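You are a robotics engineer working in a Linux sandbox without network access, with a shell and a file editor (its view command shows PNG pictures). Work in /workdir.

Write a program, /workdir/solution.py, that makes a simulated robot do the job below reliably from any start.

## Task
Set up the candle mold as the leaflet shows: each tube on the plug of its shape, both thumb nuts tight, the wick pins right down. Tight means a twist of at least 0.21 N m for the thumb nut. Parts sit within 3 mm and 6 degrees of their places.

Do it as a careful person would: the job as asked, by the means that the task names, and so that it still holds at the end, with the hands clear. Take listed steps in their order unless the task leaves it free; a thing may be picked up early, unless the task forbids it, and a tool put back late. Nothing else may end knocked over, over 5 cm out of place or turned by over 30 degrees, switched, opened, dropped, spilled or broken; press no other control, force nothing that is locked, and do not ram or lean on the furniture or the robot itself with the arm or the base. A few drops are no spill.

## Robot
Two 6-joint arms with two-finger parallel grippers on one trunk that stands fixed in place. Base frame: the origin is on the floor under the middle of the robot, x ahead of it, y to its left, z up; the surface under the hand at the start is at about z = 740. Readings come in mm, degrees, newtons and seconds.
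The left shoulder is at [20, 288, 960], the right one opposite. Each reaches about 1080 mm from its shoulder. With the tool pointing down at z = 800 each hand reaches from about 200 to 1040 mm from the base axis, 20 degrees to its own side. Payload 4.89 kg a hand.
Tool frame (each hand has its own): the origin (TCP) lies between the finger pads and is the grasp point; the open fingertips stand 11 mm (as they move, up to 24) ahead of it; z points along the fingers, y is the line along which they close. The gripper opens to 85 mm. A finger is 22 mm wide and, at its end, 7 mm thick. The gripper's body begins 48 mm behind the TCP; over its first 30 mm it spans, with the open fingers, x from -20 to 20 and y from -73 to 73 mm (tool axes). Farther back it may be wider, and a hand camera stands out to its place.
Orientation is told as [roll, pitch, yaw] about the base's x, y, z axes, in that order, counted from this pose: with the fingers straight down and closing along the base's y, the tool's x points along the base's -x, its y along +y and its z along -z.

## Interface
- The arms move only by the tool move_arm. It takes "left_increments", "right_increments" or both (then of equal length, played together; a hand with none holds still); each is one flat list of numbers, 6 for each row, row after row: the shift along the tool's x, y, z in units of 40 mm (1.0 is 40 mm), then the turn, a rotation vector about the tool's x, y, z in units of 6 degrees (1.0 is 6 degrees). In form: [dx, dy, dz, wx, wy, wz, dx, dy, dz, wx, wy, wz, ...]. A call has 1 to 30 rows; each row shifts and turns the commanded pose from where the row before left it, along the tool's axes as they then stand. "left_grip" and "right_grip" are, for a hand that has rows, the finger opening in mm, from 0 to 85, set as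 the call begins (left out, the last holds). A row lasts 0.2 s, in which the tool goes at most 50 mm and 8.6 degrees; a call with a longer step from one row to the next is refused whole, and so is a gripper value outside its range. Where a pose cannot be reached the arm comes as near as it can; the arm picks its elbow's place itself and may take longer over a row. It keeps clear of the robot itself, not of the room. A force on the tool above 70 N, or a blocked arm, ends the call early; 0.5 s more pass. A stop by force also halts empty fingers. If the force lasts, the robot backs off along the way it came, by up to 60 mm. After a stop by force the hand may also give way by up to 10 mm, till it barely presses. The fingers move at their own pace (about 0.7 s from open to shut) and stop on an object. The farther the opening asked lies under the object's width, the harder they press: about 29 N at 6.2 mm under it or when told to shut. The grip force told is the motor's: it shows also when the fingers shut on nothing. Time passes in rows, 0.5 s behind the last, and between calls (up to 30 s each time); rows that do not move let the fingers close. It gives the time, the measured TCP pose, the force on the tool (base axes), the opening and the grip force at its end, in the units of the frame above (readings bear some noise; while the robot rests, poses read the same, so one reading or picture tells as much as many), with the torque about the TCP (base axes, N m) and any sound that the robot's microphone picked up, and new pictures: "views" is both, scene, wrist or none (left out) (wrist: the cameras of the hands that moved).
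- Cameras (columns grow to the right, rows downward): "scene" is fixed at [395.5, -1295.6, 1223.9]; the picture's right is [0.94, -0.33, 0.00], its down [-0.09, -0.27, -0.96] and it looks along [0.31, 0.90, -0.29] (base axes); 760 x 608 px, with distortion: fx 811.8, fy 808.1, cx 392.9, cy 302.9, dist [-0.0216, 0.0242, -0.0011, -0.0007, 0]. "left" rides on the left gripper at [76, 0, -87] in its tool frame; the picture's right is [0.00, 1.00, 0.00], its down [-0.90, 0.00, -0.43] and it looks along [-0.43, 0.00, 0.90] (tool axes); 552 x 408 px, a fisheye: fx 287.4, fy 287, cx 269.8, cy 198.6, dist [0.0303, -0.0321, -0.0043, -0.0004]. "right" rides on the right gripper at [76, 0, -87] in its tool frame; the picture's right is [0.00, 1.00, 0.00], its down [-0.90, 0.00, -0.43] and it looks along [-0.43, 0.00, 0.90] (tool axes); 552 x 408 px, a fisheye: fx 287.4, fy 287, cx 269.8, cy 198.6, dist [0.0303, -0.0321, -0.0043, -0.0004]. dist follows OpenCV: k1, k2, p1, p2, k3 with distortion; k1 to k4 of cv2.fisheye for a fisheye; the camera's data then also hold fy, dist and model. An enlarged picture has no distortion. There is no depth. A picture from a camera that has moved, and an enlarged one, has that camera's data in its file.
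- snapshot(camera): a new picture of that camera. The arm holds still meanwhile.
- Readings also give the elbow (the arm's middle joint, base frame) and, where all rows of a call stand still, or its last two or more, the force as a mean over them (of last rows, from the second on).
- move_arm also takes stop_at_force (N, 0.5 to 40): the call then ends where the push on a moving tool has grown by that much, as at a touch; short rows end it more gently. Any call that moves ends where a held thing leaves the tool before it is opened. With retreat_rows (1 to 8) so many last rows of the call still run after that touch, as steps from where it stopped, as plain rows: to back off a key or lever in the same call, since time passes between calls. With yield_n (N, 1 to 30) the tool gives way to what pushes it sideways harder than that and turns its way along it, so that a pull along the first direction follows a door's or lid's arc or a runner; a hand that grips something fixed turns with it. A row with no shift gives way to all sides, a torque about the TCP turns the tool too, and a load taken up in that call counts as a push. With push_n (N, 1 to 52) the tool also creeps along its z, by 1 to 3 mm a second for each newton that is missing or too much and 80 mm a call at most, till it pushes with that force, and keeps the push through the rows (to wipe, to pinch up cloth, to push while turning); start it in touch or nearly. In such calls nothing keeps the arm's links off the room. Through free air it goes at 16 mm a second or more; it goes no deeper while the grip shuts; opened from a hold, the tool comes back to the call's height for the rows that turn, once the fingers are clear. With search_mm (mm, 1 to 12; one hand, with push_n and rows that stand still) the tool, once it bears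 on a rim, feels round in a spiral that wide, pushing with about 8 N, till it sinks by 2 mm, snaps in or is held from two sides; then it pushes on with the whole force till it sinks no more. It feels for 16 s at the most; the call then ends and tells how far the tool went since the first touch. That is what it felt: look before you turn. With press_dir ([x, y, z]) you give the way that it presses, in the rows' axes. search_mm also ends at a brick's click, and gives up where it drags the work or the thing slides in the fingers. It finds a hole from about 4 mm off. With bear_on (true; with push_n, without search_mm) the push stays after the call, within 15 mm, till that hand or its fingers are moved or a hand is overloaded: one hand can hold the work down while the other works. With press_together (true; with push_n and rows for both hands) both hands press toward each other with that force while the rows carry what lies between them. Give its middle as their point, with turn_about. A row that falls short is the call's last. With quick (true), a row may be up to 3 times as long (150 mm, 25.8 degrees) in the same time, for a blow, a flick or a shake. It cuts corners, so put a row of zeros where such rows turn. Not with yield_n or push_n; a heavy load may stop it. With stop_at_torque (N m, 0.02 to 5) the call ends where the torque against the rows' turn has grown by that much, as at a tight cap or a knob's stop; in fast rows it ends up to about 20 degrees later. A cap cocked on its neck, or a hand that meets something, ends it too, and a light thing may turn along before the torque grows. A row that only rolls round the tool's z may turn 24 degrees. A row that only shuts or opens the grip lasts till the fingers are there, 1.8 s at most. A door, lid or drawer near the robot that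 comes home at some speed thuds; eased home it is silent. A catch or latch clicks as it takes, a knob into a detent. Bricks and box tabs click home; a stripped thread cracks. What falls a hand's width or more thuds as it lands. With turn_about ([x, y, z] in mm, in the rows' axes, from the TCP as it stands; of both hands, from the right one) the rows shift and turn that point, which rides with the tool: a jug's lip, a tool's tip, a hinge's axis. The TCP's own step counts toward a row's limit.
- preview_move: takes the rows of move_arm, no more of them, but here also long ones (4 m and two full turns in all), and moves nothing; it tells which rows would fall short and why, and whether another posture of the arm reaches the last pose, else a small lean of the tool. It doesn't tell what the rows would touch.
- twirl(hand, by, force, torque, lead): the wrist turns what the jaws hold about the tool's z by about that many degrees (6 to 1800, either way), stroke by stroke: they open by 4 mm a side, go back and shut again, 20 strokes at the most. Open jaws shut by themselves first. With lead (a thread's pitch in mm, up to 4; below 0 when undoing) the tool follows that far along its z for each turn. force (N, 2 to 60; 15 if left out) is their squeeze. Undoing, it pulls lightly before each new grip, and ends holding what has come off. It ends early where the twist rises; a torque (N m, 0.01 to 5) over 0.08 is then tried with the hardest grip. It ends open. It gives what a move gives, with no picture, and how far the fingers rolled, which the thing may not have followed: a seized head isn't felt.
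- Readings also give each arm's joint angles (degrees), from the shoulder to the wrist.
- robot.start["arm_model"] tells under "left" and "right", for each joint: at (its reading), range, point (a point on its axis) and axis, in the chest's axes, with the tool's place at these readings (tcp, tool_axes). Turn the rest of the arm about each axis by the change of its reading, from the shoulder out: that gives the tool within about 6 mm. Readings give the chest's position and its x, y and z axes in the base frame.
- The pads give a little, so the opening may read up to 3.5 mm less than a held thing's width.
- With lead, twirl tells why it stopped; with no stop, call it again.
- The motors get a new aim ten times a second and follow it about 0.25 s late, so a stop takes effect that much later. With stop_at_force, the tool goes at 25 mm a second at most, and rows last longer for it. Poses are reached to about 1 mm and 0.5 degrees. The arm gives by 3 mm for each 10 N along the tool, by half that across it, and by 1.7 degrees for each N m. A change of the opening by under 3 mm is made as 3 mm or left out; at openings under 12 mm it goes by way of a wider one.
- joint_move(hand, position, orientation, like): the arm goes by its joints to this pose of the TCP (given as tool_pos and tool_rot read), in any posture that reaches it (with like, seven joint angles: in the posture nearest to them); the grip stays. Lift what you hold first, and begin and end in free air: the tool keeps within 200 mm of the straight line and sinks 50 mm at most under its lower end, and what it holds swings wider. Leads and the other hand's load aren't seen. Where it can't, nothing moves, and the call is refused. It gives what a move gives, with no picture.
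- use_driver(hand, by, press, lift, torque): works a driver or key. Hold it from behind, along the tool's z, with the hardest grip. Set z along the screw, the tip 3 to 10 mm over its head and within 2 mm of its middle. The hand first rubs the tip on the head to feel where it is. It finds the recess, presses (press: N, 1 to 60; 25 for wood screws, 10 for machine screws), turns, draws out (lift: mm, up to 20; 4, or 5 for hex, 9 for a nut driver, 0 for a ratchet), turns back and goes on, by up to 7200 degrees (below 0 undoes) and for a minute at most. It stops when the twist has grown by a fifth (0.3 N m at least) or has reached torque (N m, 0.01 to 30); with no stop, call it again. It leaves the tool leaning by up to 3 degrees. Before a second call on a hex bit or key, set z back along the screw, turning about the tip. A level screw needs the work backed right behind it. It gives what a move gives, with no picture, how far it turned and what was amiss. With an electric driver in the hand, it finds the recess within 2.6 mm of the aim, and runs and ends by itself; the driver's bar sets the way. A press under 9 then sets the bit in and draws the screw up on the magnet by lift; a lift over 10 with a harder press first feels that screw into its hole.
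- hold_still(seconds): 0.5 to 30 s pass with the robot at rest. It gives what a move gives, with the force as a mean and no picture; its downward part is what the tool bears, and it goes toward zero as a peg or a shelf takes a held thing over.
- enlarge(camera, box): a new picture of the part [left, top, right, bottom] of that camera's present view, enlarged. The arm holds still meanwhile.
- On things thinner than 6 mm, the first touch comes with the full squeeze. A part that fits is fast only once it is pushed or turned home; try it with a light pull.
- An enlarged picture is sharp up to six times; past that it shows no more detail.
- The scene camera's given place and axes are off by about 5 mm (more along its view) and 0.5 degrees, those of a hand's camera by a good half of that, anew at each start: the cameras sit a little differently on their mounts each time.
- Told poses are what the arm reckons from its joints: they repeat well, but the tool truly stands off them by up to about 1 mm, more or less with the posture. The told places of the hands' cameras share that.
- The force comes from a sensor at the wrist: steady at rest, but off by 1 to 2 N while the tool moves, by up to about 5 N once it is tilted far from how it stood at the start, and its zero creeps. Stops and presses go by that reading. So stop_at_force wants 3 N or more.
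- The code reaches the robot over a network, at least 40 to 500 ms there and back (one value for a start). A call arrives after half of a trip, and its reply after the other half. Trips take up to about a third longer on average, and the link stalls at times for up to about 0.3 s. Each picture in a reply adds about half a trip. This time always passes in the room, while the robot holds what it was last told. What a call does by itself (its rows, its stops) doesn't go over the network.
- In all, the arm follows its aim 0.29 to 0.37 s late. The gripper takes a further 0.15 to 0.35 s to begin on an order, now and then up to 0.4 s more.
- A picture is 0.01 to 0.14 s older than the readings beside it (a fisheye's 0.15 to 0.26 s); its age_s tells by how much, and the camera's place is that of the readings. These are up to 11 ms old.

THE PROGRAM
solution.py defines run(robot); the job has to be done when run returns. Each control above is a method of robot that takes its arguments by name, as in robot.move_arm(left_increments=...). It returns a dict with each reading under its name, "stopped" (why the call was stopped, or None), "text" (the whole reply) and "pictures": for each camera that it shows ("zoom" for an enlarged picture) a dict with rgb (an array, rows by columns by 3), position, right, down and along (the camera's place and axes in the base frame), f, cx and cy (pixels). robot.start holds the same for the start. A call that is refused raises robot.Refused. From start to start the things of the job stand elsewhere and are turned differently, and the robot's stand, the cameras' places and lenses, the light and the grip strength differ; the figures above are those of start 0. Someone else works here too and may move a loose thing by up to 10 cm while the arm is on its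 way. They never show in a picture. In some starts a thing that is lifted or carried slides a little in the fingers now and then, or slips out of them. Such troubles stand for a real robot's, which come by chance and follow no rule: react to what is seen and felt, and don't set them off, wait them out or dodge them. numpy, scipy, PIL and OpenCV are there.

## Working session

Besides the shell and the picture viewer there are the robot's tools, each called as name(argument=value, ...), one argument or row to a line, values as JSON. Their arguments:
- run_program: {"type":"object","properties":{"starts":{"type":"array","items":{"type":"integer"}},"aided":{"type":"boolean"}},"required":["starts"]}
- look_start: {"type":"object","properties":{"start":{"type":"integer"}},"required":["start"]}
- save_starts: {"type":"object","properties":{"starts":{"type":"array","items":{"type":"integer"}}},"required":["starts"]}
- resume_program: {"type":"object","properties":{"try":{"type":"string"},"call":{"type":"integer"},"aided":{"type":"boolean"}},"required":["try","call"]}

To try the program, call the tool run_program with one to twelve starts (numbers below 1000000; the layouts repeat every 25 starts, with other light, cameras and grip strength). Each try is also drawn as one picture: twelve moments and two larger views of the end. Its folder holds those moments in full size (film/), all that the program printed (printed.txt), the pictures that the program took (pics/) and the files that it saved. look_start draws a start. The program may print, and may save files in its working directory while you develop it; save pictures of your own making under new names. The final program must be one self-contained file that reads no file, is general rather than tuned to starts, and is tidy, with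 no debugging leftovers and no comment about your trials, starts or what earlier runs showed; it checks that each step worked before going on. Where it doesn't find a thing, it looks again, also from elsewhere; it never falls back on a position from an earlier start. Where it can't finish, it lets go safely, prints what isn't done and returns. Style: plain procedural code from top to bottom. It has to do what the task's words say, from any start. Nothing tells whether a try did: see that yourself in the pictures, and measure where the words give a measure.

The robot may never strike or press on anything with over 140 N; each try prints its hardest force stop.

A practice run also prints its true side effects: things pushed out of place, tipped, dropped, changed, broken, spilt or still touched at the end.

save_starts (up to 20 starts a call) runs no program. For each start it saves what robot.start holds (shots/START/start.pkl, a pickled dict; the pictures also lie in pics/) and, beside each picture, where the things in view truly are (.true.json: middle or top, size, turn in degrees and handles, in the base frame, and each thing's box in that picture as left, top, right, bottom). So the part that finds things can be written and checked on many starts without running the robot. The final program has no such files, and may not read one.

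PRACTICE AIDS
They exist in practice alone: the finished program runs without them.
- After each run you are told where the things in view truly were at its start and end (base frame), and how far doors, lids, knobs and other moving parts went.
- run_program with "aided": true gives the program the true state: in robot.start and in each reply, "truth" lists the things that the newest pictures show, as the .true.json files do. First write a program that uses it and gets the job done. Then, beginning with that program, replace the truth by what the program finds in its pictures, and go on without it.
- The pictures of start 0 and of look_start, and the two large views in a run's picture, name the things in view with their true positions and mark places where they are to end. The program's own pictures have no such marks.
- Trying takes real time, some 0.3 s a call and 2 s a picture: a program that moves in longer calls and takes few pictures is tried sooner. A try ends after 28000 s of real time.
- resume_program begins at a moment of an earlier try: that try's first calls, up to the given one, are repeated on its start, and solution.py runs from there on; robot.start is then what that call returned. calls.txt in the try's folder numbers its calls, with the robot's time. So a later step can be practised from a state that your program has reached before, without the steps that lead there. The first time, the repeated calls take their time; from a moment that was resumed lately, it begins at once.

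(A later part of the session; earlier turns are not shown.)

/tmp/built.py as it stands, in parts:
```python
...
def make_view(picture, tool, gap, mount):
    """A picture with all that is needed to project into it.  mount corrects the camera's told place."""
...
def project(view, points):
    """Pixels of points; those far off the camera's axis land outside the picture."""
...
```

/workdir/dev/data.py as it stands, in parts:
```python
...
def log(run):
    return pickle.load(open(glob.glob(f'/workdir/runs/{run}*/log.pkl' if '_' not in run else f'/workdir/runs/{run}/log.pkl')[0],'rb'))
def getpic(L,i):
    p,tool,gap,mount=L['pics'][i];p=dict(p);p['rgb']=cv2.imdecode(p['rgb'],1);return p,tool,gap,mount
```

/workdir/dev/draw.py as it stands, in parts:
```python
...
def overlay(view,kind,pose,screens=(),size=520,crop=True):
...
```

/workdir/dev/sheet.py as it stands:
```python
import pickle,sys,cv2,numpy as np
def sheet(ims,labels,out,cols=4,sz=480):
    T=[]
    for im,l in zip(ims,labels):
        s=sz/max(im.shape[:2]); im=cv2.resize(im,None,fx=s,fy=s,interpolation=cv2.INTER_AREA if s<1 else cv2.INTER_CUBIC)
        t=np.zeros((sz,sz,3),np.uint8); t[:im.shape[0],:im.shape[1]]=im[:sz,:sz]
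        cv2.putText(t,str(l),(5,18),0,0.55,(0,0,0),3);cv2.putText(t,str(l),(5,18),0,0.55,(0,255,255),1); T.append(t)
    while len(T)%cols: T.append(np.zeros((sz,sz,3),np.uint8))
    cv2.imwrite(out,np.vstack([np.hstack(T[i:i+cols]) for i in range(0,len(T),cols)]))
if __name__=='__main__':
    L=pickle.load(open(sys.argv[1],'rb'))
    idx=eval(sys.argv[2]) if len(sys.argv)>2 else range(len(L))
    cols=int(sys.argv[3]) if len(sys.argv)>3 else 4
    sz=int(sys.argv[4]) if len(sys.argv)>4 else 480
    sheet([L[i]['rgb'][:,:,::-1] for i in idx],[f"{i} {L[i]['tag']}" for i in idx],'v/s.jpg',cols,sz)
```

run_program(
  starts=[147,148,149,150,151,152,153,154],
)

```text
start 147: the program ran to its end; ended at 1428 s after 660 calls; force stops 0; side effects: none; picture: runs/061_start147/film.png
truly, at the start (base frame, mm): mold base middle [702.0, -151.0, 805.0], turned 11.0 degrees; mold seal middle [746.0, -460.0, 762.0], turned 18.0 degrees; round mold tube middle [776.0, 293.0, 777.0], turned -77.0 degrees; hexagonal mold tube middle [913.0, -36.0, 777.0], turned 13.0 degrees; square mold tube middle [910.0, 179.0, 777.0], turned 157.0 degrees; clamp bar middle [751.0, -593.0, 753.0], turned -140.0 degrees; wick pin middle [952.0, -236.0, 802.0], turned -99.0 degrees; wick pin middle [942.0, -286.0, 802.0], turned -99.0 degrees; wick pin middle [936.0, -334.0, 802.0], turned -99.0 degrees; thumb nut middle [721.0, -342.0, 748.0], turned 30.0 degrees; thumb nut middle [715.0, -278.0, 748.0], turned -89.0 degrees; parts rest middle [756.0, -490.0, 747.0], turned 18.0 degrees; pin block middle [943.0, -286.0, 758.0], turned -99.0 degrees
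truly, at the end (base frame, mm): mold base middle [702.0, -151.0, 805.0], turned 11.0 degrees; mold seal middle [703.0, -151.0, 764.0], turned 10.0 degrees; round mold tube middle [633.0, -164.0, 801.0], turned -111.0 degrees; hexagonal mold tube middle [702.0, -151.0, 801.0], turned -169.0 degrees; square mold tube middle [771.0, -139.0, 801.0], turned -169.0 degrees; clamp bar middle [703.0, -151.0, 845.0], turned -170.0 degrees; wick pin middle [771.0, -138.0, 814.0], turned -104.0 degrees; wick pin middle [702.0, -151.0, 814.0], turned 117.0 degrees; wick pin middle [634.0, -163.0, 814.0], turned 29.0 degrees; thumb nut middle [825.0, -129.0, 859.0], turned -33.0 degrees; thumb nut middle [579.0, -174.0, 859.0], turned -79.0 degrees
t242 DROP hex near | lay hex | t428 DROP square near | t561 DROP bar near | t1012 DROP pin near | lay pin | t1206 DROP pin near | lay pin | The mold is set up.

start 148: the program ran to its end; ended at 2620 s after 861 calls; force stops 0; side effects: mould nut0 was dropped, not set down; mould bar was dropped, not set down; mould hex was dropped, not set down; mould rou was dropped, not set down; mould seal was dropped, not set down; picture: runs/061_start148/film.png
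truly, at the start (base frame, mm): mold base middle [663.0, 40.0, 805.0], turned 88.0 degrees; mold seal middle [697.0, -227.0, 759.0], turned 150.0 degrees; round mold tube middle [675.0, 310.0, 777.0], turned -110.0 degrees; hexagonal mold tube middle [829.0, 110.0, 777.0], turned 81.0 degrees; square mold tube middle [932.0, 171.0, 777.0], turned -59.0 degrees; clamp bar middle [751.0, -523.0, 746.0], turned -106.0 degrees; wick pin middle [888.0, -32.0, 802.0], turned -72.0 degrees; wick pin middle [902.0, -81.0, 802.0], turned -72.0 degrees; wick pin middle [919.0, -127.0, 802.0], turned -72.0 degrees; thumb nut middle [738.0, -193.0, 748.0], turned -104.0 degrees; thumb nut middle [820.0, -213.0, 748.0], turned -104.0 degrees; parts rest middle [802.0, -332.0, 747.0], turned -14.0 degrees; pin block middle [903.0, -81.0, 758.0], turned -72.0 degrees
truly, at the end (base frame, mm): mold base middle [663.0, 40.0, 805.0], turned 88.0 degrees; mold seal middle [663.0, 40.0, 764.0], turned 88.0 degrees; round mold tube middle [661.0, -30.0, 802.0], turned -136.0 degrees; hexagonal mold tube middle [663.0, 40.0, 802.0], turned -92.0 degrees; square mold tube middle [665.0, 110.0, 802.0], turned -92.0 degrees; clamp bar middle [663.0, 40.0, 845.0], turned 88.0 degrees; wick pin middle [888.0, -32.0, 802.0], turned -72.0 degrees; wick pin middle [902.0, -81.0, 802.0], turned -72.0 degrees; wick pin middle [919.0, -127.0, 802.0], turned -72.0 degrees; thumb nut middle [872.0, 670.0, 751.0], turned 86.0 degrees; thumb nut middle [659.0, -85.0, 866.0], turned -154.0 degrees
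t117 seal is not where it was seen | t218 DROP seal way0.7 | t331 held thing left tool; commanded pose | t487 DROP round way0.2 | t629 DROP hex way0.6 | lay hex | lay hex | t861 held thing left tool; commanded pose | lay square | t1049 clamp bar did not come up | SWEEP | t1132 clamp bar does not lie flat | SWEEP | t1215 clamp bar does not lie flat | SWEEP | t1296 clamp bar does not lie flat | t1390 DROP bar near | t1472 clamp bar did not come up | t1607 thumb nut did not come up | t1690 fingers did not close on thumb nut | t1737 DROP nut near | t1820 fingers did not close on thumb nut | lay nut | lay nut | t2011 thumb nut did not come up | t2105 DROP nut way0.6 | t2147 a thumb nut is not to be seen | t2199 a thumb nut is not to be seen | t2254 a thumb nut is not to be seen | t2303 a thumb nut is not to be seen | t2354 a thumb nut is not to be seen | t2402 a thumb nut is not to be seen | t2453 a thumb nut is not to be seen | t2502 a thumb nut is not to be seen | t2552 a thumb nut is not to be seen | t2600 a thumb nut is not to be seen | Stopped: a thumb nut is not to be seen. Not in place: thumb nut, wick pin, wick pin, wick pin. The thumb nuts are not tight.

start 149: the program ran to its end; ended at 1838 s after 820 calls; force stops 0; side effects: mould bar was dropped, not set down; mould nut1 was dropped, not set down; mould nut0 was dropped, not set down; picture: runs/061_start149/film.png
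truly, at the start (base frame, mm): mold base middle [691.0, 21.0, 805.0], turned -178.0 degrees; mold seal middle [820.0, -544.0, 748.0], turned -2.0 degrees; round mold tube middle [784.0, 148.0, 777.0], turned 162.0 degrees; hexagonal mold tube middle [694.0, 141.0, 777.0], turned -87.0 degrees; square mold tube middle [946.0, 228.0, 777.0], turned 14.0 degrees; clamp bar middle [848.0, -422.0, 760.0], turned -159.0 degrees; wick pin middle [880.0, -115.0, 802.0], turned -80.0 degrees; wick pin middle [887.0, -166.0, 802.0], turned -80.0 degrees; wick pin middle [897.0, -213.0, 802.0], turned -80.0 degrees; thumb nut middle [709.0, -233.0, 748.0], turned -164.0 degrees; thumb nut middle [813.0, -271.0, 748.0], turned -29.0 degrees; parts rest middle [850.0, -405.0, 747.0], turned 0.0 degrees
truly, at the end (base frame, mm): mold base middle [692.0, 22.0, 805.0], turned -178.0 degrees; mold seal middle [692.0, 21.0, 764.0], turned -178.0 degrees; round mold tube middle [763.0, 25.0, 801.0], turned 167.0 degrees; hexagonal mold tube middle [693.0, 22.0, 801.0], turned -117.0 degrees; square mold tube middle [623.0, 19.0, 801.0], turned 2.0 degrees; clamp bar middle [692.0, 22.0, 845.0], turned -178.0 degrees; wick pin middle [710.0, -22.0, 761.0], turned -93.0 degrees; wick pin middle [762.0, 25.0, 814.0], turned -62.0 degrees; wick pin middle [622.0, 19.0, 814.0], turned -47.0 degrees; thumb nut middle [817.0, 27.0, 859.0], turned 102.0 degrees; thumb nut middle [567.0, 17.0, 859.0], turned -37.0 degrees
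t125 DROP seal near | lay seal | t406 seal did not go down | t629 DROP bar near | t763 DROP nut way0.3 | t886 DROP nut way0.2 | t1290 DROP pin way0.7 | t1370 DROP pin near | t1430 wick pin is not where it was seen | t1536 wick pin is out of reach | t1608 force on tool changed by as much as  | t1635 force on tool changed by as much as  | t1650 force on tool changed by as much as  | t1670 force on tool changed by as much as  | t1699 force on tool changed by as much as  | t1724 force on tool changed by as much as  | t1739 force on tool changed by as much as  | t1759 force on tool changed by as much as  | t1788 force on tool changed by as much as  | t1812 force on tool changed by as much as  | t1828 force on tool changed by as much as  | Stopped: stopped in row 11 (left hand): the force on the tool changed by as much as was asked; the commanded pose now lies on the row's line, as far along as the tool got. Not in place: wick pin. The thumb nuts are tight.

start 150: the program ran to its end; ended at 2664 s after 1033 calls; force stops 0; side effects: none; picture: runs/061_start150/film.png
truly, at the start (base frame, mm): mold base middle [763.0, -26.0, 805.0], turned -79.0 degrees; mold seal middle [802.0, -381.0, 762.0], turned -4.0 degrees; round mold tube middle [939.0, 239.0, 777.0], turned -18.0 degrees; hexagonal mold tube middle [778.0, 198.0, 777.0], turned -79.0 degrees; square mold tube middle [944.0, 67.0, 777.0], turned 3.0 degrees; clamp bar middle [826.0, -479.0, 760.0], turned 174.0 degrees; wick pin middle [903.0, -157.0, 802.0], turned -67.0 degrees; wick pin middle [921.0, -206.0, 802.0], turned -67.0 degrees; wick pin middle [942.0, -250.0, 802.0], turned -67.0 degrees; thumb nut middle [705.0, -246.0, 748.0], turned -55.0 degrees; thumb nut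 middle [802.0, -221.0, 748.0], turned -92.0 degrees; parts rest middle [800.0, -413.0, 747.0], turned -4.0 degrees
truly, at the end (base frame, mm): mold base middle [763.0, -26.0, 805.0], turned -79.0 degrees; mold seal middle [763.0, -26.0, 764.0], turned 101.0 degrees; round mold tube middle [777.0, -95.0, 801.0], turned -53.0 degrees; hexagonal mold tube middle [763.0, -27.0, 801.0], turned 161.0 degrees; square mold tube middle [750.0, 42.0, 801.0], turned -79.0 degrees; clamp bar middle [764.0, -26.0, 845.0], turned -79.0 degrees; wick pin middle [776.0, -95.0, 814.0], turned -50.0 degrees; wick pin middle [832.0, -120.0, 759.0], turned -114.0 degrees; wick pin middle [751.0, 43.0, 814.0], turned -43.0 degrees; thumb nut middle [787.0, -149.0, 859.0], turned -110.0 degrees; thumb nut middle [739.0, 96.0, 859.0], turned 14.0 degrees
t238 DROP hex near | t325 fingers did not close on hexagonal t | lay hex | t504 DROP bar near | t639 DROP nut way0.1 | lay nut | lay nut | t814 fingers did not close on thumb nut | t830 thumb nut is not where it was seen | t1349 DROP pin way0.5 | t1433 DROP pin near | lay pin | t1563 force on tool changed by as much as  | t1632 wick pin is not where it was seen | t1710 force on tool changed by as much as  | lay pin | t1970 a wick pin is not to be seen | t2043 wick pin is not where it was seen | t2084 wick pin is out of reach | t2157 wick pin is not where it was seen | t2195 a wick pin is not to be seen | t2260 wick pin is not where it was seen | t2326 wick pin is not where it was seen | t2392 wick pin is not where it was seen | t2458 wick pin is not where it was seen | t2524 wick pin is not where it was seen | t2585 wick pin is not where it was seen | t2654 force on tool changed by as much as  | Stopped: stopped in row 6 (left hand):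 the force on the tool changed by as much as was asked; the commanded pose now lies on the row's line, as far along as the tool got. Not in place: wick pin. The thumb nuts are tight.

start 151: the program ran to its end; ended at 2302 s after 870 calls; force stops 0; side effects: none; picture: runs/061_start151/film.png
truly, at the start (base frame, mm): mold base middle [732.0, -109.0, 805.0], turned 97.0 degrees; mold seal middle [845.0, -440.0, 762.0], turned 0.0 degrees; round mold tube middle [864.0, 181.0, 777.0], turned 73.0 degrees; hexagonal mold tube middle [937.0, -41.0, 777.0], turned -82.0 degrees; square mold tube middle [919.0, 92.0, 777.0], turned 29.0 degrees; clamp bar middle [833.0, -611.0, 754.0], turned -138.0 degrees; wick pin middle [881.0, -179.0, 802.0], turned -89.0 degrees; wick pin middle [880.0, -230.0, 802.0], turned -89.0 degrees; wick pin middle [883.0, -279.0, 802.0], turned -89.0 degrees; thumb nut middle [649.0, -362.0, 748.0], turned -99.0 degrees; thumb nut middle [778.0, -368.0, 748.0], turned -79.0 degrees; pin block middle [882.0, -230.0, 758.0], turned -89.0 degrees; parts rest middle [845.0, -472.0, 747.0], turned 0.0 degrees
truly, at the end (base frame, mm): mold base middle [732.0, -109.0, 805.0], turned 97.0 degrees; mold seal middle [731.0, -109.0, 764.0], turned 97.0 degrees; round mold tube middle [741.0, -178.0, 801.0], turned -97.0 degrees; hexagonal mold tube middle [731.0, -109.0, 801.0], turned -143.0 degrees; square mold tube middle [722.0, -39.0, 801.0], turned 7.0 degrees; clamp bar middle [732.0, -108.0, 845.0], turned -83.0 degrees; wick pin middle [731.0, -108.0, 814.0], turned -48.0 degrees; wick pin middle [740.0, -178.0, 814.0], turned -100.0 degrees; wick pin middle [723.0, -39.0, 814.0], turned -143.0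 degrees; thumb nut middle [748.0, -233.0, 859.0], turned -122.0 degrees; thumb nut middle [715.0, 15.0, 859.0], turned -30.0 degrees
t171 round tube is not where it was seen | t267 DROP round way0.5 | lay round | t452 hexagonal tube did not come up | t557 DROP hex near | lay hex | t692 fingers did not close on hexagonal t | lay hex | t875 DROP bar near | t1022 DROP nut near | t1155 held thing left tool; commanded pose | t1549 DROP pin way0.2 | t1621 wick pin is not where it was seen | t1692 wick pin is not where it was seen | t1765 wick pin is not where it was seen | t1837 wick pin is not where it was seen | lay pin | t2056 DROP pin near | t2182 wick pin did not come up | The mold is set up.

start 152: the program ran to its end; ended at 1373 s after 598 calls; force stops 0; side effects: none; picture: runs/061_start152/film.png
truly, at the start (base frame, mm): mold base middle [674.0, -65.0, 805.0], turned -22.0 degrees; mold seal middle [927.0, -423.0, 762.0], turned 170.0 degrees; round mold tube middle [740.0, 192.0, 777.0], turned -56.0 degrees; hexagonal mold tube middle [839.0, 91.0, 777.0], turned 128.0 degrees; square mold tube middle [929.0, 88.0, 777.0], turned -104.0 degrees; clamp bar middle [858.0, -564.0, 746.0], turned -8.0 degrees; wick pin middle [893.0, -78.0, 802.0], turned -76.0 degrees; wick pin middle [903.0, -128.0, 802.0], turned -76.0 degrees; wick pin middle [916.0, -175.0, 802.0], turned -76.0 degrees; thumb nut middle [703.0, -306.0, 748.0], turned -91.0 degrees; thumb nut middle [729.0, -249.0, 748.0], turned -123.0 degrees; parts rest middle [839.0, -420.0, 747.0], turned 0.0 degrees
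truly, at the end (base frame, mm): mold base middle [674.0, -65.0, 805.0], turned -22.0 degrees; mold seal middle [674.0, -65.0, 764.0], turned 159.0 degrees; round mold tube middle [740.0, -91.0, 801.0], turned -100.0 degrees; hexagonal mold tube middle [675.0, -65.0, 801.0], turned 159.0 degrees; square mold tube middle [609.0, -40.0, 801.0], turned -111.0 degrees; clamp bar middle [674.0, -65.0, 845.0], turned -22.0 degrees; wick pin middle [609.0, -39.0, 814.0], turned -69.0 degrees; wick pin middle [739.0, -91.0, 814.0], turned 4.0 degrees; wick pin middle [674.0, -65.0, 814.0], turned -68.0 degrees; thumb nut middle [558.0, -20.0, 859.0], turned -93.0 degrees; thumb nut middle [791.0, -111.0, 859.0], turned 170.0 degrees
t213 DROP round near | t353 DROP hex near | t596 DROP nut way0.7 | t1170 DROP pin near | lay pin | The mold is set up.

start 153: the program ran to its end; ended at 1584 s after 684 calls; force stops 0; side effects: none; picture: runs/061_start153/film.png
truly, at the start (base frame, mm): mold base middle [679.0, -136.0, 805.0], turned 158.0 degrees; mold seal middle [843.0, -413.0, 762.0], turned -2.0 degrees; round mold tube middle [881.0, 120.0, 777.0], turned -159.0 degrees; hexagonal mold tube middle [696.0, 54.0, 777.0], turned -146.0 degrees; square mold tube middle [927.0, -49.0, 777.0], turned 136.0 degrees; clamp bar middle [869.0, -620.0, 746.0], turned 180.0 degrees; wick pin middle [923.0, -191.0, 802.0], turned -101.0 degrees; wick pin middle [911.0, -241.0, 802.0], turned -101.0 degrees; wick pin middle [903.0, -289.0, 802.0], turned -101.0 degrees; thumb nut middle [628.0, -279.0, 748.0], turned -107.0 degrees; thumb nut middle [744.0, -306.0, 748.0], turned -62.0 degrees; parts rest middle [842.0, -445.0, 747.0], turned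 -2.0 degrees; pin block middle [912.0, -241.0, 758.0], turned -101.0 degrees
truly, at the end (base frame, mm): mold base middle [679.0, -136.0, 805.0], turned 158.0 degrees; mold seal middle [679.0, -137.0, 764.0], turned -22.0 degrees; round mold tube middle [614.0, -110.0, 801.0], turned 9.0 degrees; hexagonal mold tube middle [679.0, -136.0, 801.0], turned -142.0 degrees; square mold tube middle [745.0, -163.0, 801.0], turned 68.0 degrees; clamp bar middle [680.0, -137.0, 845.0], turned 158.0 degrees; wick pin middle [745.0, -163.0, 814.0], turned -96.0 degrees; wick pin middle [679.0, -137.0, 814.0], turned -93.0 degrees; wick pin middle [614.0, -111.0, 814.0], turned 39.0 degrees; thumb nut middle [795.0, -183.0, 859.0], turned -11.0 degrees; thumb nut middle [564.0, -89.0, 859.0], turned -37.0 degrees
t126 DROP seal way0.1 | t279 DROP round near | lay round | t644 thumb nut did not come up | t732 DROP nut way0.5 | solution.py:1864: UserWarning: Gimbal lock detected. Setting third angle to zero since it is not possible to uniquely determine all angles.
  if after: after(r,*a)
lay nut | lay nut | t1198 DROP pin way0.2 | lay pin | t1344 wick pin did not come up | The mold is set up.

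start 154: the program ran to its end; ended at 2261 s after 885 calls; force stops 0; side effects: mould nut1 was dropped, not set down; mould rou was dropped, not set down; mould seal was dropped, not set down; picture: runs/061_start154/film.png
truly, at the start (base frame, mm): mold base middle [743.0, -44.0, 805.0], turned -178.0 degrees; mold seal middle [805.0, -359.0, 759.0], turned -13.0 degrees; round mold tube middle [882.0, 203.0, 777.0], turned -90.0 degrees; hexagonal mold tube middle [756.0, 241.0, 777.0], turned -9.0 degrees; square mold tube middle [796.0, 125.0, 777.0], turned -156.0 degrees; clamp bar middle [799.0, -455.0, 760.0], turned -175.0 degrees; wick pin middle [910.0, -161.0, 802.0], turned -87.0 degrees; wick pin middle [910.0, -212.0, 802.0], turned -88.0 degrees; wick pin middle [914.0, -260.0, 802.0], turned -88.0 degrees; thumb nut middle [811.0, -317.0, 748.0], turned -100.0 degrees; thumb nut middle [721.0, -148.0, 748.0], turned -92.0 degrees
truly, at the end (base frame, mm): mold base middle [743.0, -44.0, 805.0], turned -178.0 degrees; mold seal middle [743.0, -43.0, 764.0], turned 2.0 degrees; round mold tube middle [673.0, -47.0, 801.0], turned 67.0 degrees; hexagonal mold tube middle [743.0, -43.0, 801.0], turned 2.0 degrees; square mold tube middle [813.0, -41.0, 801.0], turned -177.0 degrees; clamp bar middle [743.0, -43.0, 845.0], turned -178.0 degrees; wick pin middle [917.0, -153.0, 819.0], turned -117.0 degrees; wick pin middle [672.0, -46.0, 814.0], turned -100.0 degrees; wick pin middle [742.0, -43.0, 814.0], turned 153.0 degrees; thumb nut middle [618.0, -49.0, 859.0], turned -83.0 degrees; thumb nut middle [868.0, -39.0, 859.0], turned -12.0 degrees
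t140 DROP seal way0.8 | t307 DROP round way0.5 | lay round | t633 DROP bar near | t824 DROP nut near | lay nut | lay nut | t1324 DROP pin way0.6 | t1482 DROP pin way0.4 | t1634 DROP pin near | t1697 wick pin is not where it was seen | t1775 force on tool changed by as much as  | t1792 force on tool changed by as much as  | t1810 wick pin is not where it was seen | t1879 wick pin is not where it was seen | t1946 wick pin is not where it was seen | t2009 wick pin is not where it was seen | t2049 a wick pin is not to be seen | t2125 wick pin is not where it was seen | t2182 wick pin is not where it was seen | t2248 wick pin is not where it was seen | Stopped: the wick pin is not where it was seen. Not in place: wick pin. The thumb nuts are tight.
```

```bash
cd /workdir && for s in 149 150 154; do echo "--- $s"; awk '/DROP pin/{n=NR} {a[NR]=$0} END{for(i=n;i<=NR&&i<n+60;i++)print a[i]}' runs/061_start$s/log.txt | grep -v "in hand\|^ *t[0-9].*grip'" | cut -c1-150 | sed 's/  */ /g' | head -34; done
```

```text
--- 149
 TROUBLE t1370 n644 DROP pin near
== mark 647 pin t=1373 real=1809
 found pin:table pin:table
pin grip 9.2 left 15.0 [1003.8 141.61 867.23 179.87 24.72 164.95]
 fit#2850 pin pics[142, 143] share 0.14 [1019.58 138.75 745.87 -0.43 -2.66 0.02] d [ 3.18 0.25 -0.17 0.17 -0. -0. ]
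 TROUBLE t1430 n664 the wick pin is not where it was seen
== mark 666 pin t=1432 real=1873
 found pin:table[985. 191. 759. 87. 0. 176.] pin:table
pin grip 3.9 right 15.0 [ 896.32 -165.27 866.09 -178.67 -1.45 164.98]
 fit#3423 pin pics[150, 151] share 0.80 [ 886.78 -166.45 745.86 -0.73 3.49 -0.04] d [-5.88 0.74 -0.26 0.18 1.75 0. ]
 fit#3425 whole pin pics[152] share 0.75 [ 903.42 -161.24 899.15 1.57 -4.83 -0.09] d [ 1.23 -0.5 -0.41 -0.08 -0.55 -0. ]
 fit#3427 bar pics[153] share 0.88 [691.22 21.94 838.94 -0. 0. 1.95] d [-3.54 1.5 -0.06 -0. 0. -0.57]
 fit#3429 whole pin pics[154] share 0.80 [758.48 94.16 883.33 0.17 0.04 32.1 ] d [-0.34 0.13 -0.65 0.02 0.14 -0. ]
 t1526 move_arm right {'stop_at_force': 3} [749.1, 24.0, 972.4] F [0.0, -0.1, 2.9] M [0.0, 0.02, -0.02] gap 14.4 24.1 stopped in row 8 (right hand)
 fit#3431 whole pin pics[154] share 0.80 [758.55 94.18 883.13 0.17 0.07 32.1 ] d [ 0.07 -0.02 -0.01 0. 0.03 0. ]
 gauged [ -1.04 -0.12 121.46 179.94 0.39 165. ]
 hover [ 70.17 0.19 119.5 -0.15 0.04 29.75]
 t1532 move_arm right {'stop_at_force': 5} [761.5, 24.9, 879.5] F [-0.2, -0.8, 3.3] M [0.11, -0.06, -0.01] gap 14.4 24.3 stopped in row 11 (right h
 touch [70.93 -0.07 18.1 -0.27 -0.03 29.75]
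 fit#3433 pin pics[155] share 0.59 [761.51 24.67 757.99 -0.04 0.21 31.95] d [ 0.47 0.11 0.06 -0.05 0.2 -0. ]
== mark 707 pin t=1536 real=1985
 TROUBLE t1536 n707 the wick pin is out of reach
== mark 709 pin t=1537 real=1987
 found pin:table[767. -36. 780. 99. 0. -98.]
pin grip 678.0 right 4 [702.69 -27.45 789.01 180. 0. -7.8 ]
 fit#3998 pin pics[162, 163] share 0.61 [766.3 -24.84 760.83 87.95 0.05 -92.28] d [-11.09 -18.98 5.56 -11.5 5.44 -0.55]
pin grip 1291.9 right 4 [728.75 -23.34 785.16 180. -15. -2.28]
 TROUBLE t1608 n729 stopped in row 10 (right hand): the force on the tool changed by as much as was asked; the commanded pose now lies on th
== mark 731 pin t=1611 real=2067
pin grip 1294.7 left 4 [750.32 -24.2 783.02 180. 0. 177.72]
 fit#4016 pin pics[164, 165] share 0.70 [767.56 -25.46 758.83 86.67 0.07 -91.81] d [ 0.57 -1.95 -1.35 -1.28 0.47 -0.01]
pin grip 989.0 left 4 [711.67 -23.69 782.42 180. 0. 178.19]
 TROUBLE t1635 n738 stopped in row 11 (left hand): the force on the tool changed by as much as was asked; the commanded pose now lies on the
== mark 740 pin t=1638 real=2097
--- 150
 TROUBLE t1433 n638 DROP pin near
== mark 641 pin t=1437 real=1772
 found pin:lost pin:table[ 907. -175. 781. 108. 2. -57.]
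pin grip 42.5 right 15.0 [ 822.43 -228.94 768.35 180. -15. 32.37]
 fit#2523 pin pics[133, 134] share 0.73 [ 904.66 -174.8 784.36 110.23 2.08 -55.65] d [-1.88 4.01 0.16 1.73 1.22 -0.09]
pin grip 42.0 right 15.0 [ 822.33 -229.46 769.16 180. -15. 33.58]
 fit#2539 whole pin pics[135] share 0.80 [ 904.87 -175.65 945.84 110.04 1.7 -55.87] d [ 1. 1.01 -1.03 0.13 -0.24 0.81]
 spot [ 635.92 -174.76 766.34 179.6 8.34 -179.79] [ 538.08 -174. 742.07 87. 1. 89.95]
 t1546 move_arm right {'stop_at_force': 4} [636.1, -175.9, 766.5] F [-0.2, 0.2, 1.0] M [-0.04, 0.01, -0.02] gap 14.3 25.0 stopped in row 4 (right h
pin grip 6.3 right 15.0 [ 656.97 -175.14 766.48 180. -45. 179.99]
 fit#2542 pin pics[136, 137] share 0.68 [ 539.6 -175.77 741.15 86.57 1.01 90.07] d [-0.62 -1.05 1.27 -0.37 0.13 -0. ]
pin grip 6.3 right 15.0 [ 658.25 -175.51 766.17 180. -45. -179.87]
 TROUBLE t1563 n678 stopped in row 11 (right hand): the force on the tool changed by as much as was asked; the commanded pose now lies on th
== mark 680 pin t=1567 real=1917
 found pin:table[947. 127. 794. 108. 2. 154.] pin:table[ 540. -175. 739. 86. 1. 89.]
pin grip 51.6 right 4 [948.11 129.21 810.29 180. -45. 63.51]
 fit#3121 pin pics[144, 145] share 0.09 [950.56 126.39 789.08 104.84 2.06 153.26] d [-3.3 -4.46 2.86 -2.65 -0.85 0.02]
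 TROUBLE t1632 n699 the wick pin is not where it was seen
== mark 701 pin t=1635 real=1986
 found pin:lost[947. 127. 794. 108. 2. 154.] pin:table[ 540. -174. 738. 86. -1. 88.]
pin grip 31.2 right 15.0 [ 658.64 -177.54 763.56 180. -45. 178.38]
 fit#3715 pin pics[152, 153] share 0.59 [ 538.7 -176.92 748.27 89.91 -0.54 90.85] d [-2.65 10.79 -0.58 3.91 2.42 0.08]
pin grip 31.6 right 15.0 [ 657.52 -175.16 767.32 -180. -45. -179.15]
 TROUBLE t1710 n721 stopped in row 11 (right hand): the force on the tool changed by as much as was asked; the commanded pose now lies on th
== mark 723 pin t=1714 real=2073
 found pin:lost[947. 127. 794. 108. 2. 154.] pin:table[ 539. -176. 744. 88. -1. 91.]
pin grip 40.0 right 15.0 [ 637.52 -174.51 765.01 -180. 0. -178.87]
 fit#4298 pin pics[160, 161] share 0.69 [ 539.59 -175.35 740.24 86.19 -0.68 90.12] d [ 1.06 -3.88 0.43 -2.3 -1.03 0.11]
pin grip 40.1 right 15.0 [ 637.86 -175.23 765.25 180. 0. -179.93]
 fit#4313 whole pin pics[162] share 0.77 [ 538.71 -175.53 901.64 86.42 -0.26 90.36] d [-0.64 1.2 -0.1 0.13 0.24 -0.4 ]
 spot [ 585.68 -7.19 764.74 -179.74 -0.68 -90.26] [ 586. -105.92 742.07 87. 0. 180. ]
 t1830 move_arm right {'stop_at_force': 4} [586.0, -7.5, 765.0] F [-0.1, 1.1, 1.1] M [-0.16, 0.0, 0.0] gap 14.3 24.7 stopped in row 4 (right hand):
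pin grip 6.5 right 15.0 [ 586.09 12.43 766.58 -180. -45. -89.67]
 fit#4320 pin pics[163, 164] share 0.69 [ 585.77 -106.99 742.51 87.03 -0.35 179.97] d [ 1.02 -0. -0.71 -0.1 -0.38 -0.03]
--- 154
 TROUBLE t1634 n685 DROP pin near
== mark 688 pin t=1638 real=2013
 found pin:table[1078. 290. 764. 91. 0. -81.]
pin grip 13.1 left 15.0 [ 960.74 271.99 781.63 180. 45. -171.12]
 fit#3389 pin pics[152, 153] share 0.32 [1070.3 291.58 778.33 102.5 -0.14 -80.3 ] d [-2.44 14.49 7.39 11.84 0.82 0.16]
 TROUBLE t1697 n705 the wick pin is not where it was seen
== mark 707 pin t=1700 real=2086
 found pin:table[793. -2. 777. 106. -0. -78.]
pin grip 1290.2 left 4 [ 776.89 -5.79 795.42 -180. -15. -167.61]
 fit#3962 pin pics[160, 161] share 0.71 [796.72 -13.52 754.65 93.27 0.32 -83.78] d [ 11.74 -22.18 5.18 -12.63 -6.02 1.21]
pin grip 1618.7 left 4 [731.22 -20.64 770.71 180. 0. 6.21]
 TROUBLE t1775 n727 stopped in row 4 (left hand): the force on the tool changed by as much as was asked; the commanded pose now lies on the 
== mark 729 pin t=1778 real=2179
pin grip 1643.7 left 4 [731.22 -20.64 770.71 180. 0. 6.21]
 fit#3985 pin pics[162, 163] share 0.94 [797.15 -17.9 748.93 93.41 0.39 -85.06] d [ 4.44 -5.68 0.37 0.15 -1.29 -0. ]
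pin grip 2214.0 left 15.0 [ 691.22 -27.02 761.04 -180. 0. -175.08]
 TROUBLE t1792 n735 stopped in row 6 (left hand): the force on the tool changed by as much as was asked; the commanded pose now lies on the 
== mark 737 pin t=1795 real=2200
pin grip 2214.6 right 4 [ 781.24 -19.27 769.22 -180. 0. -175.08]
 fit#4002 pin pics[164, 165] share 0.32 [793.03 -11.63 769.6 101.77 -0.36 -81.71] d [-6.74 20.8 2.33 8.38 3.39 0.55]
 TROUBLE t1810 n742 the wick pin is not where it was seen
== mark 744 pin t=1813 real=2215
 found pin:table[ 452. -220. 751. 83. 0. 13.]
pin grip 6.1 right 15.0 [ 478.35 -335.41 782.55 -180. -45. 102.87]
 fit#4570 pin pics[172, 173] share 0.04 [ 444.66 -223.28 784.77 98.2 -0.37 16.83] d [-7.88 33.02 5.27 15.14 3.88 0.87]
 TROUBLE t1879 n762 the wick pin is not where it was seen
== mark 764 pin t=1882 real=2286
 found pin:table[950. 165. 766. 92. -0. 174.]
pin grip 48.9 left 4 [ 953.29 202.17 788.3 -180. -15. -95.69]
 fit#5141 pin pics[180, 181] share 0.06 [948.88 166.49 771.65 91.46 -0.31 171.07] d [ 0.89 5.25 1.45 -0.58 -3.22 0.02]
 TROUBLE t1946 n782 the wick pin is not where it was seen
== mark 784 pin t=1949 real=2359
 found pin:table[796. 13. 767. 102. 1. -86.]
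pin grip 980.6 left 4 [ 778.97 12.26 786.59 -180. -15. -176. ]
```

```bash
cd /workdir && awk '/DROP pin/{n=NR} {a[NR]=$0} END{for(i=n;i<=NR;i++)print a[i]}' runs/061_start150/log.txt | grep -v "in hand\|^ *t[0-9].*grip'" | cut -c1-150 | sed 's/  */ /g' | sed -n 35,62p; python3 - <<'EOF'
import sys;sys.path.insert(0,'dev')
from draw import *
ims=[];lab=[]
for r,ns in(('061_start154',[3985]),('061_start149',[4016])):
    L=log(r)
    for n in ns:
        F=L['fits'][n]
        for i in F['views']:
            p,tool,gap,mount=getpic(L,i);v=make_view(p,tool,gap,F['mount']@mount)
            ims.append(overlay(v,F['kind'],F['pose'],F['screens'],crop=False));lab.append(f"{r} f{n} p{i} {F['share']:.2f}")
L=log('061_start154')
for i in (157,156):
    v=make_view(*getpic(L,i));u=project(v,np.array([[917,-153,819.]]))[0].astype(int);im=np.pad(v.image[:,:,::-1].astype(np.uint8),((70,70),(70,70),(0,0)))
    ims.append(im[max(u[1],0):u[1]+140,max(u[0],0):u[0]+140]);lab.append(str(i))
sheet(ims,lab,'v/s.jpg',3,430)
EOF
```

```text
pin grip 6.5 right 15.0 [ 585.86 11.71 766.72 -180. -45. -90.04]
 fit#4333 whole pin pics[165] share 0.89 [ 585.2 -106.15 905.79 88.61 -0.83 179.19] d [ 1.39 2.61 1.32 1.47 -1. 0.29]
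 fit#4335 bar pics[166] share 0.84 [764.12 -25.24 839.04 -0. 0. -79.31] d [-1.09 0.49 0.04 -0. 0. -0.11]
 fit#4337 whole pin pics[167] share 0.89 [845.04 -79.73 883.89 0.39 -0.54 116.21] d [ 0.31 -0.15 0.09 0.19 -0.07 0.13]
 t1876 move_arm right {'stop_at_force': 3} [762.0, -113.1, 969.8] F [-1.0, -2.0, 2.9] M [0.08, 0.12, 0.04] gap 14.3 24.6 stopped in row 9 (right ha
 fit#4339 whole pin pics[167] share 0.91 [845.87 -79.32 882.91 1.65 -0.53 116.21] d [ 0. -0.92 0.04 1.26 0.01 0. ]
 gauged [ 67.71 1.7 99.69 -135.05 1.3 90.13]
 hover [ 69.74 -0.28 119.31 0.15 0.05 -165.02]
 t1886 move_arm right {'stop_at_force': 5} [756.4, -102.7, 888.8] F [0.2, -2.0, 2.8] M [0.12, 0.12, 0.09] gap 14.3 25.1 stopped in row 10 (right ha
 t1892 move_arm right {'push_n': 4, 'press_dir': [0.7046342099635948, 0.018574396491096018, 0.7093275843670344]} [756.9, -102.8, 887.9] F [-0.6, -1
 t1894 move_arm right {'stop_at_force': 5} [757.0, -102.7, 887.1] F [0.9, -1.2, 2.0] M [0.06, 0.16, 0.02] gap 14.3 24.9 stopped in row 2 (right han
 t1899 move_arm right {'push_n': 4, 'press_dir': [0.7046342099635948, 0.018574396491096018, 0.7093275843670344]} [757.1, -102.9, 887.0] F [-0.3, -1
 t1900 move_arm right {'stop_at_force': 5} [757.5, -102.5, 886.4] F [0.1, -1.7, 1.8] M [0.13, 0.12, 0.09] gap 14.3 24.4 stopped in row 2 (right han
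 t1906 move_arm right {'push_n': 4, 'press_dir': [0.7046342099635948, 0.018574396491096018, 0.7093275843670344]} [757.3, -102.6, 886.1] F [1.5, -2.
 t1909 move_arm right {'stop_at_force': 5} [758.4, -101.9, 885.5] F [-0.3, -2.2, 1.7] M [0.11, 0.19, 0.09] gap 14.3 25.1 stopped in row 2 (right ha
 t1914 move_arm right {'push_n': 4, 'press_dir': [0.703394702810504, 0.018606561084836742, 0.710555900645909]} [758.4, -102.3, 884.5] F [-0.2, -2.0
 t1916 move_arm right {'stop_at_force': 5} [758.8, -102.0, 883.9] F [-1.1, -1.8, 1.3] M [0.1, 0.02, -0.01] gap 14.3 25.0 stopped in row 2 (right ha
 t1921 move_arm right {'push_n': 4, 'press_dir': [0.703394702810504, 0.018606561084836742, 0.710555900645909]} [758.8, -102.0, 883.4] F [0.6, -2.5,
 t1923 move_arm right {'stop_at_force': 5} [758.9, -101.8, 882.8] F [0.6, -1.7, 1.9] M [0.06, 0.16, 0.05] gap 14.3 24.7 stopped in row 2 (right han
 t1928 move_arm right {'push_n': 4, 'press_dir': [0.7083398377245291, 0.020940558308494284, 0.7055608884498323]} [759.3, -102.0, 878.4] F [1.1, -2.
 t1931 move_arm right {'stop_at_force': 5} [759.3, -101.9, 875.9] F [-0.7, -1.8, 2.7] M [0.09, 0.13, 0.04] gap 14.3 24.9 stopped in row 2 (right ha
 touch [ 69.32 2.45 17.37 0.25 -0.09 -165.18]
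 fit#4341 pin pics[168] share 0.58 [777.68 -93.71 757.14 0.24 -0.1 115.69] d [ 0.02 -0.65 -0.9 0.24 -0.09 -0. ]
== mark 798 pin t=1934 real=2395
 found pin:lost[947. 127. 794. 108. 2. 154.]
 TROUBLE t1970 n811 a wick pin is not to be seen
== mark 813 pin t=1982 real=2447
 found pin:table[1003. 205. 746. 80. -3. -170.]
```

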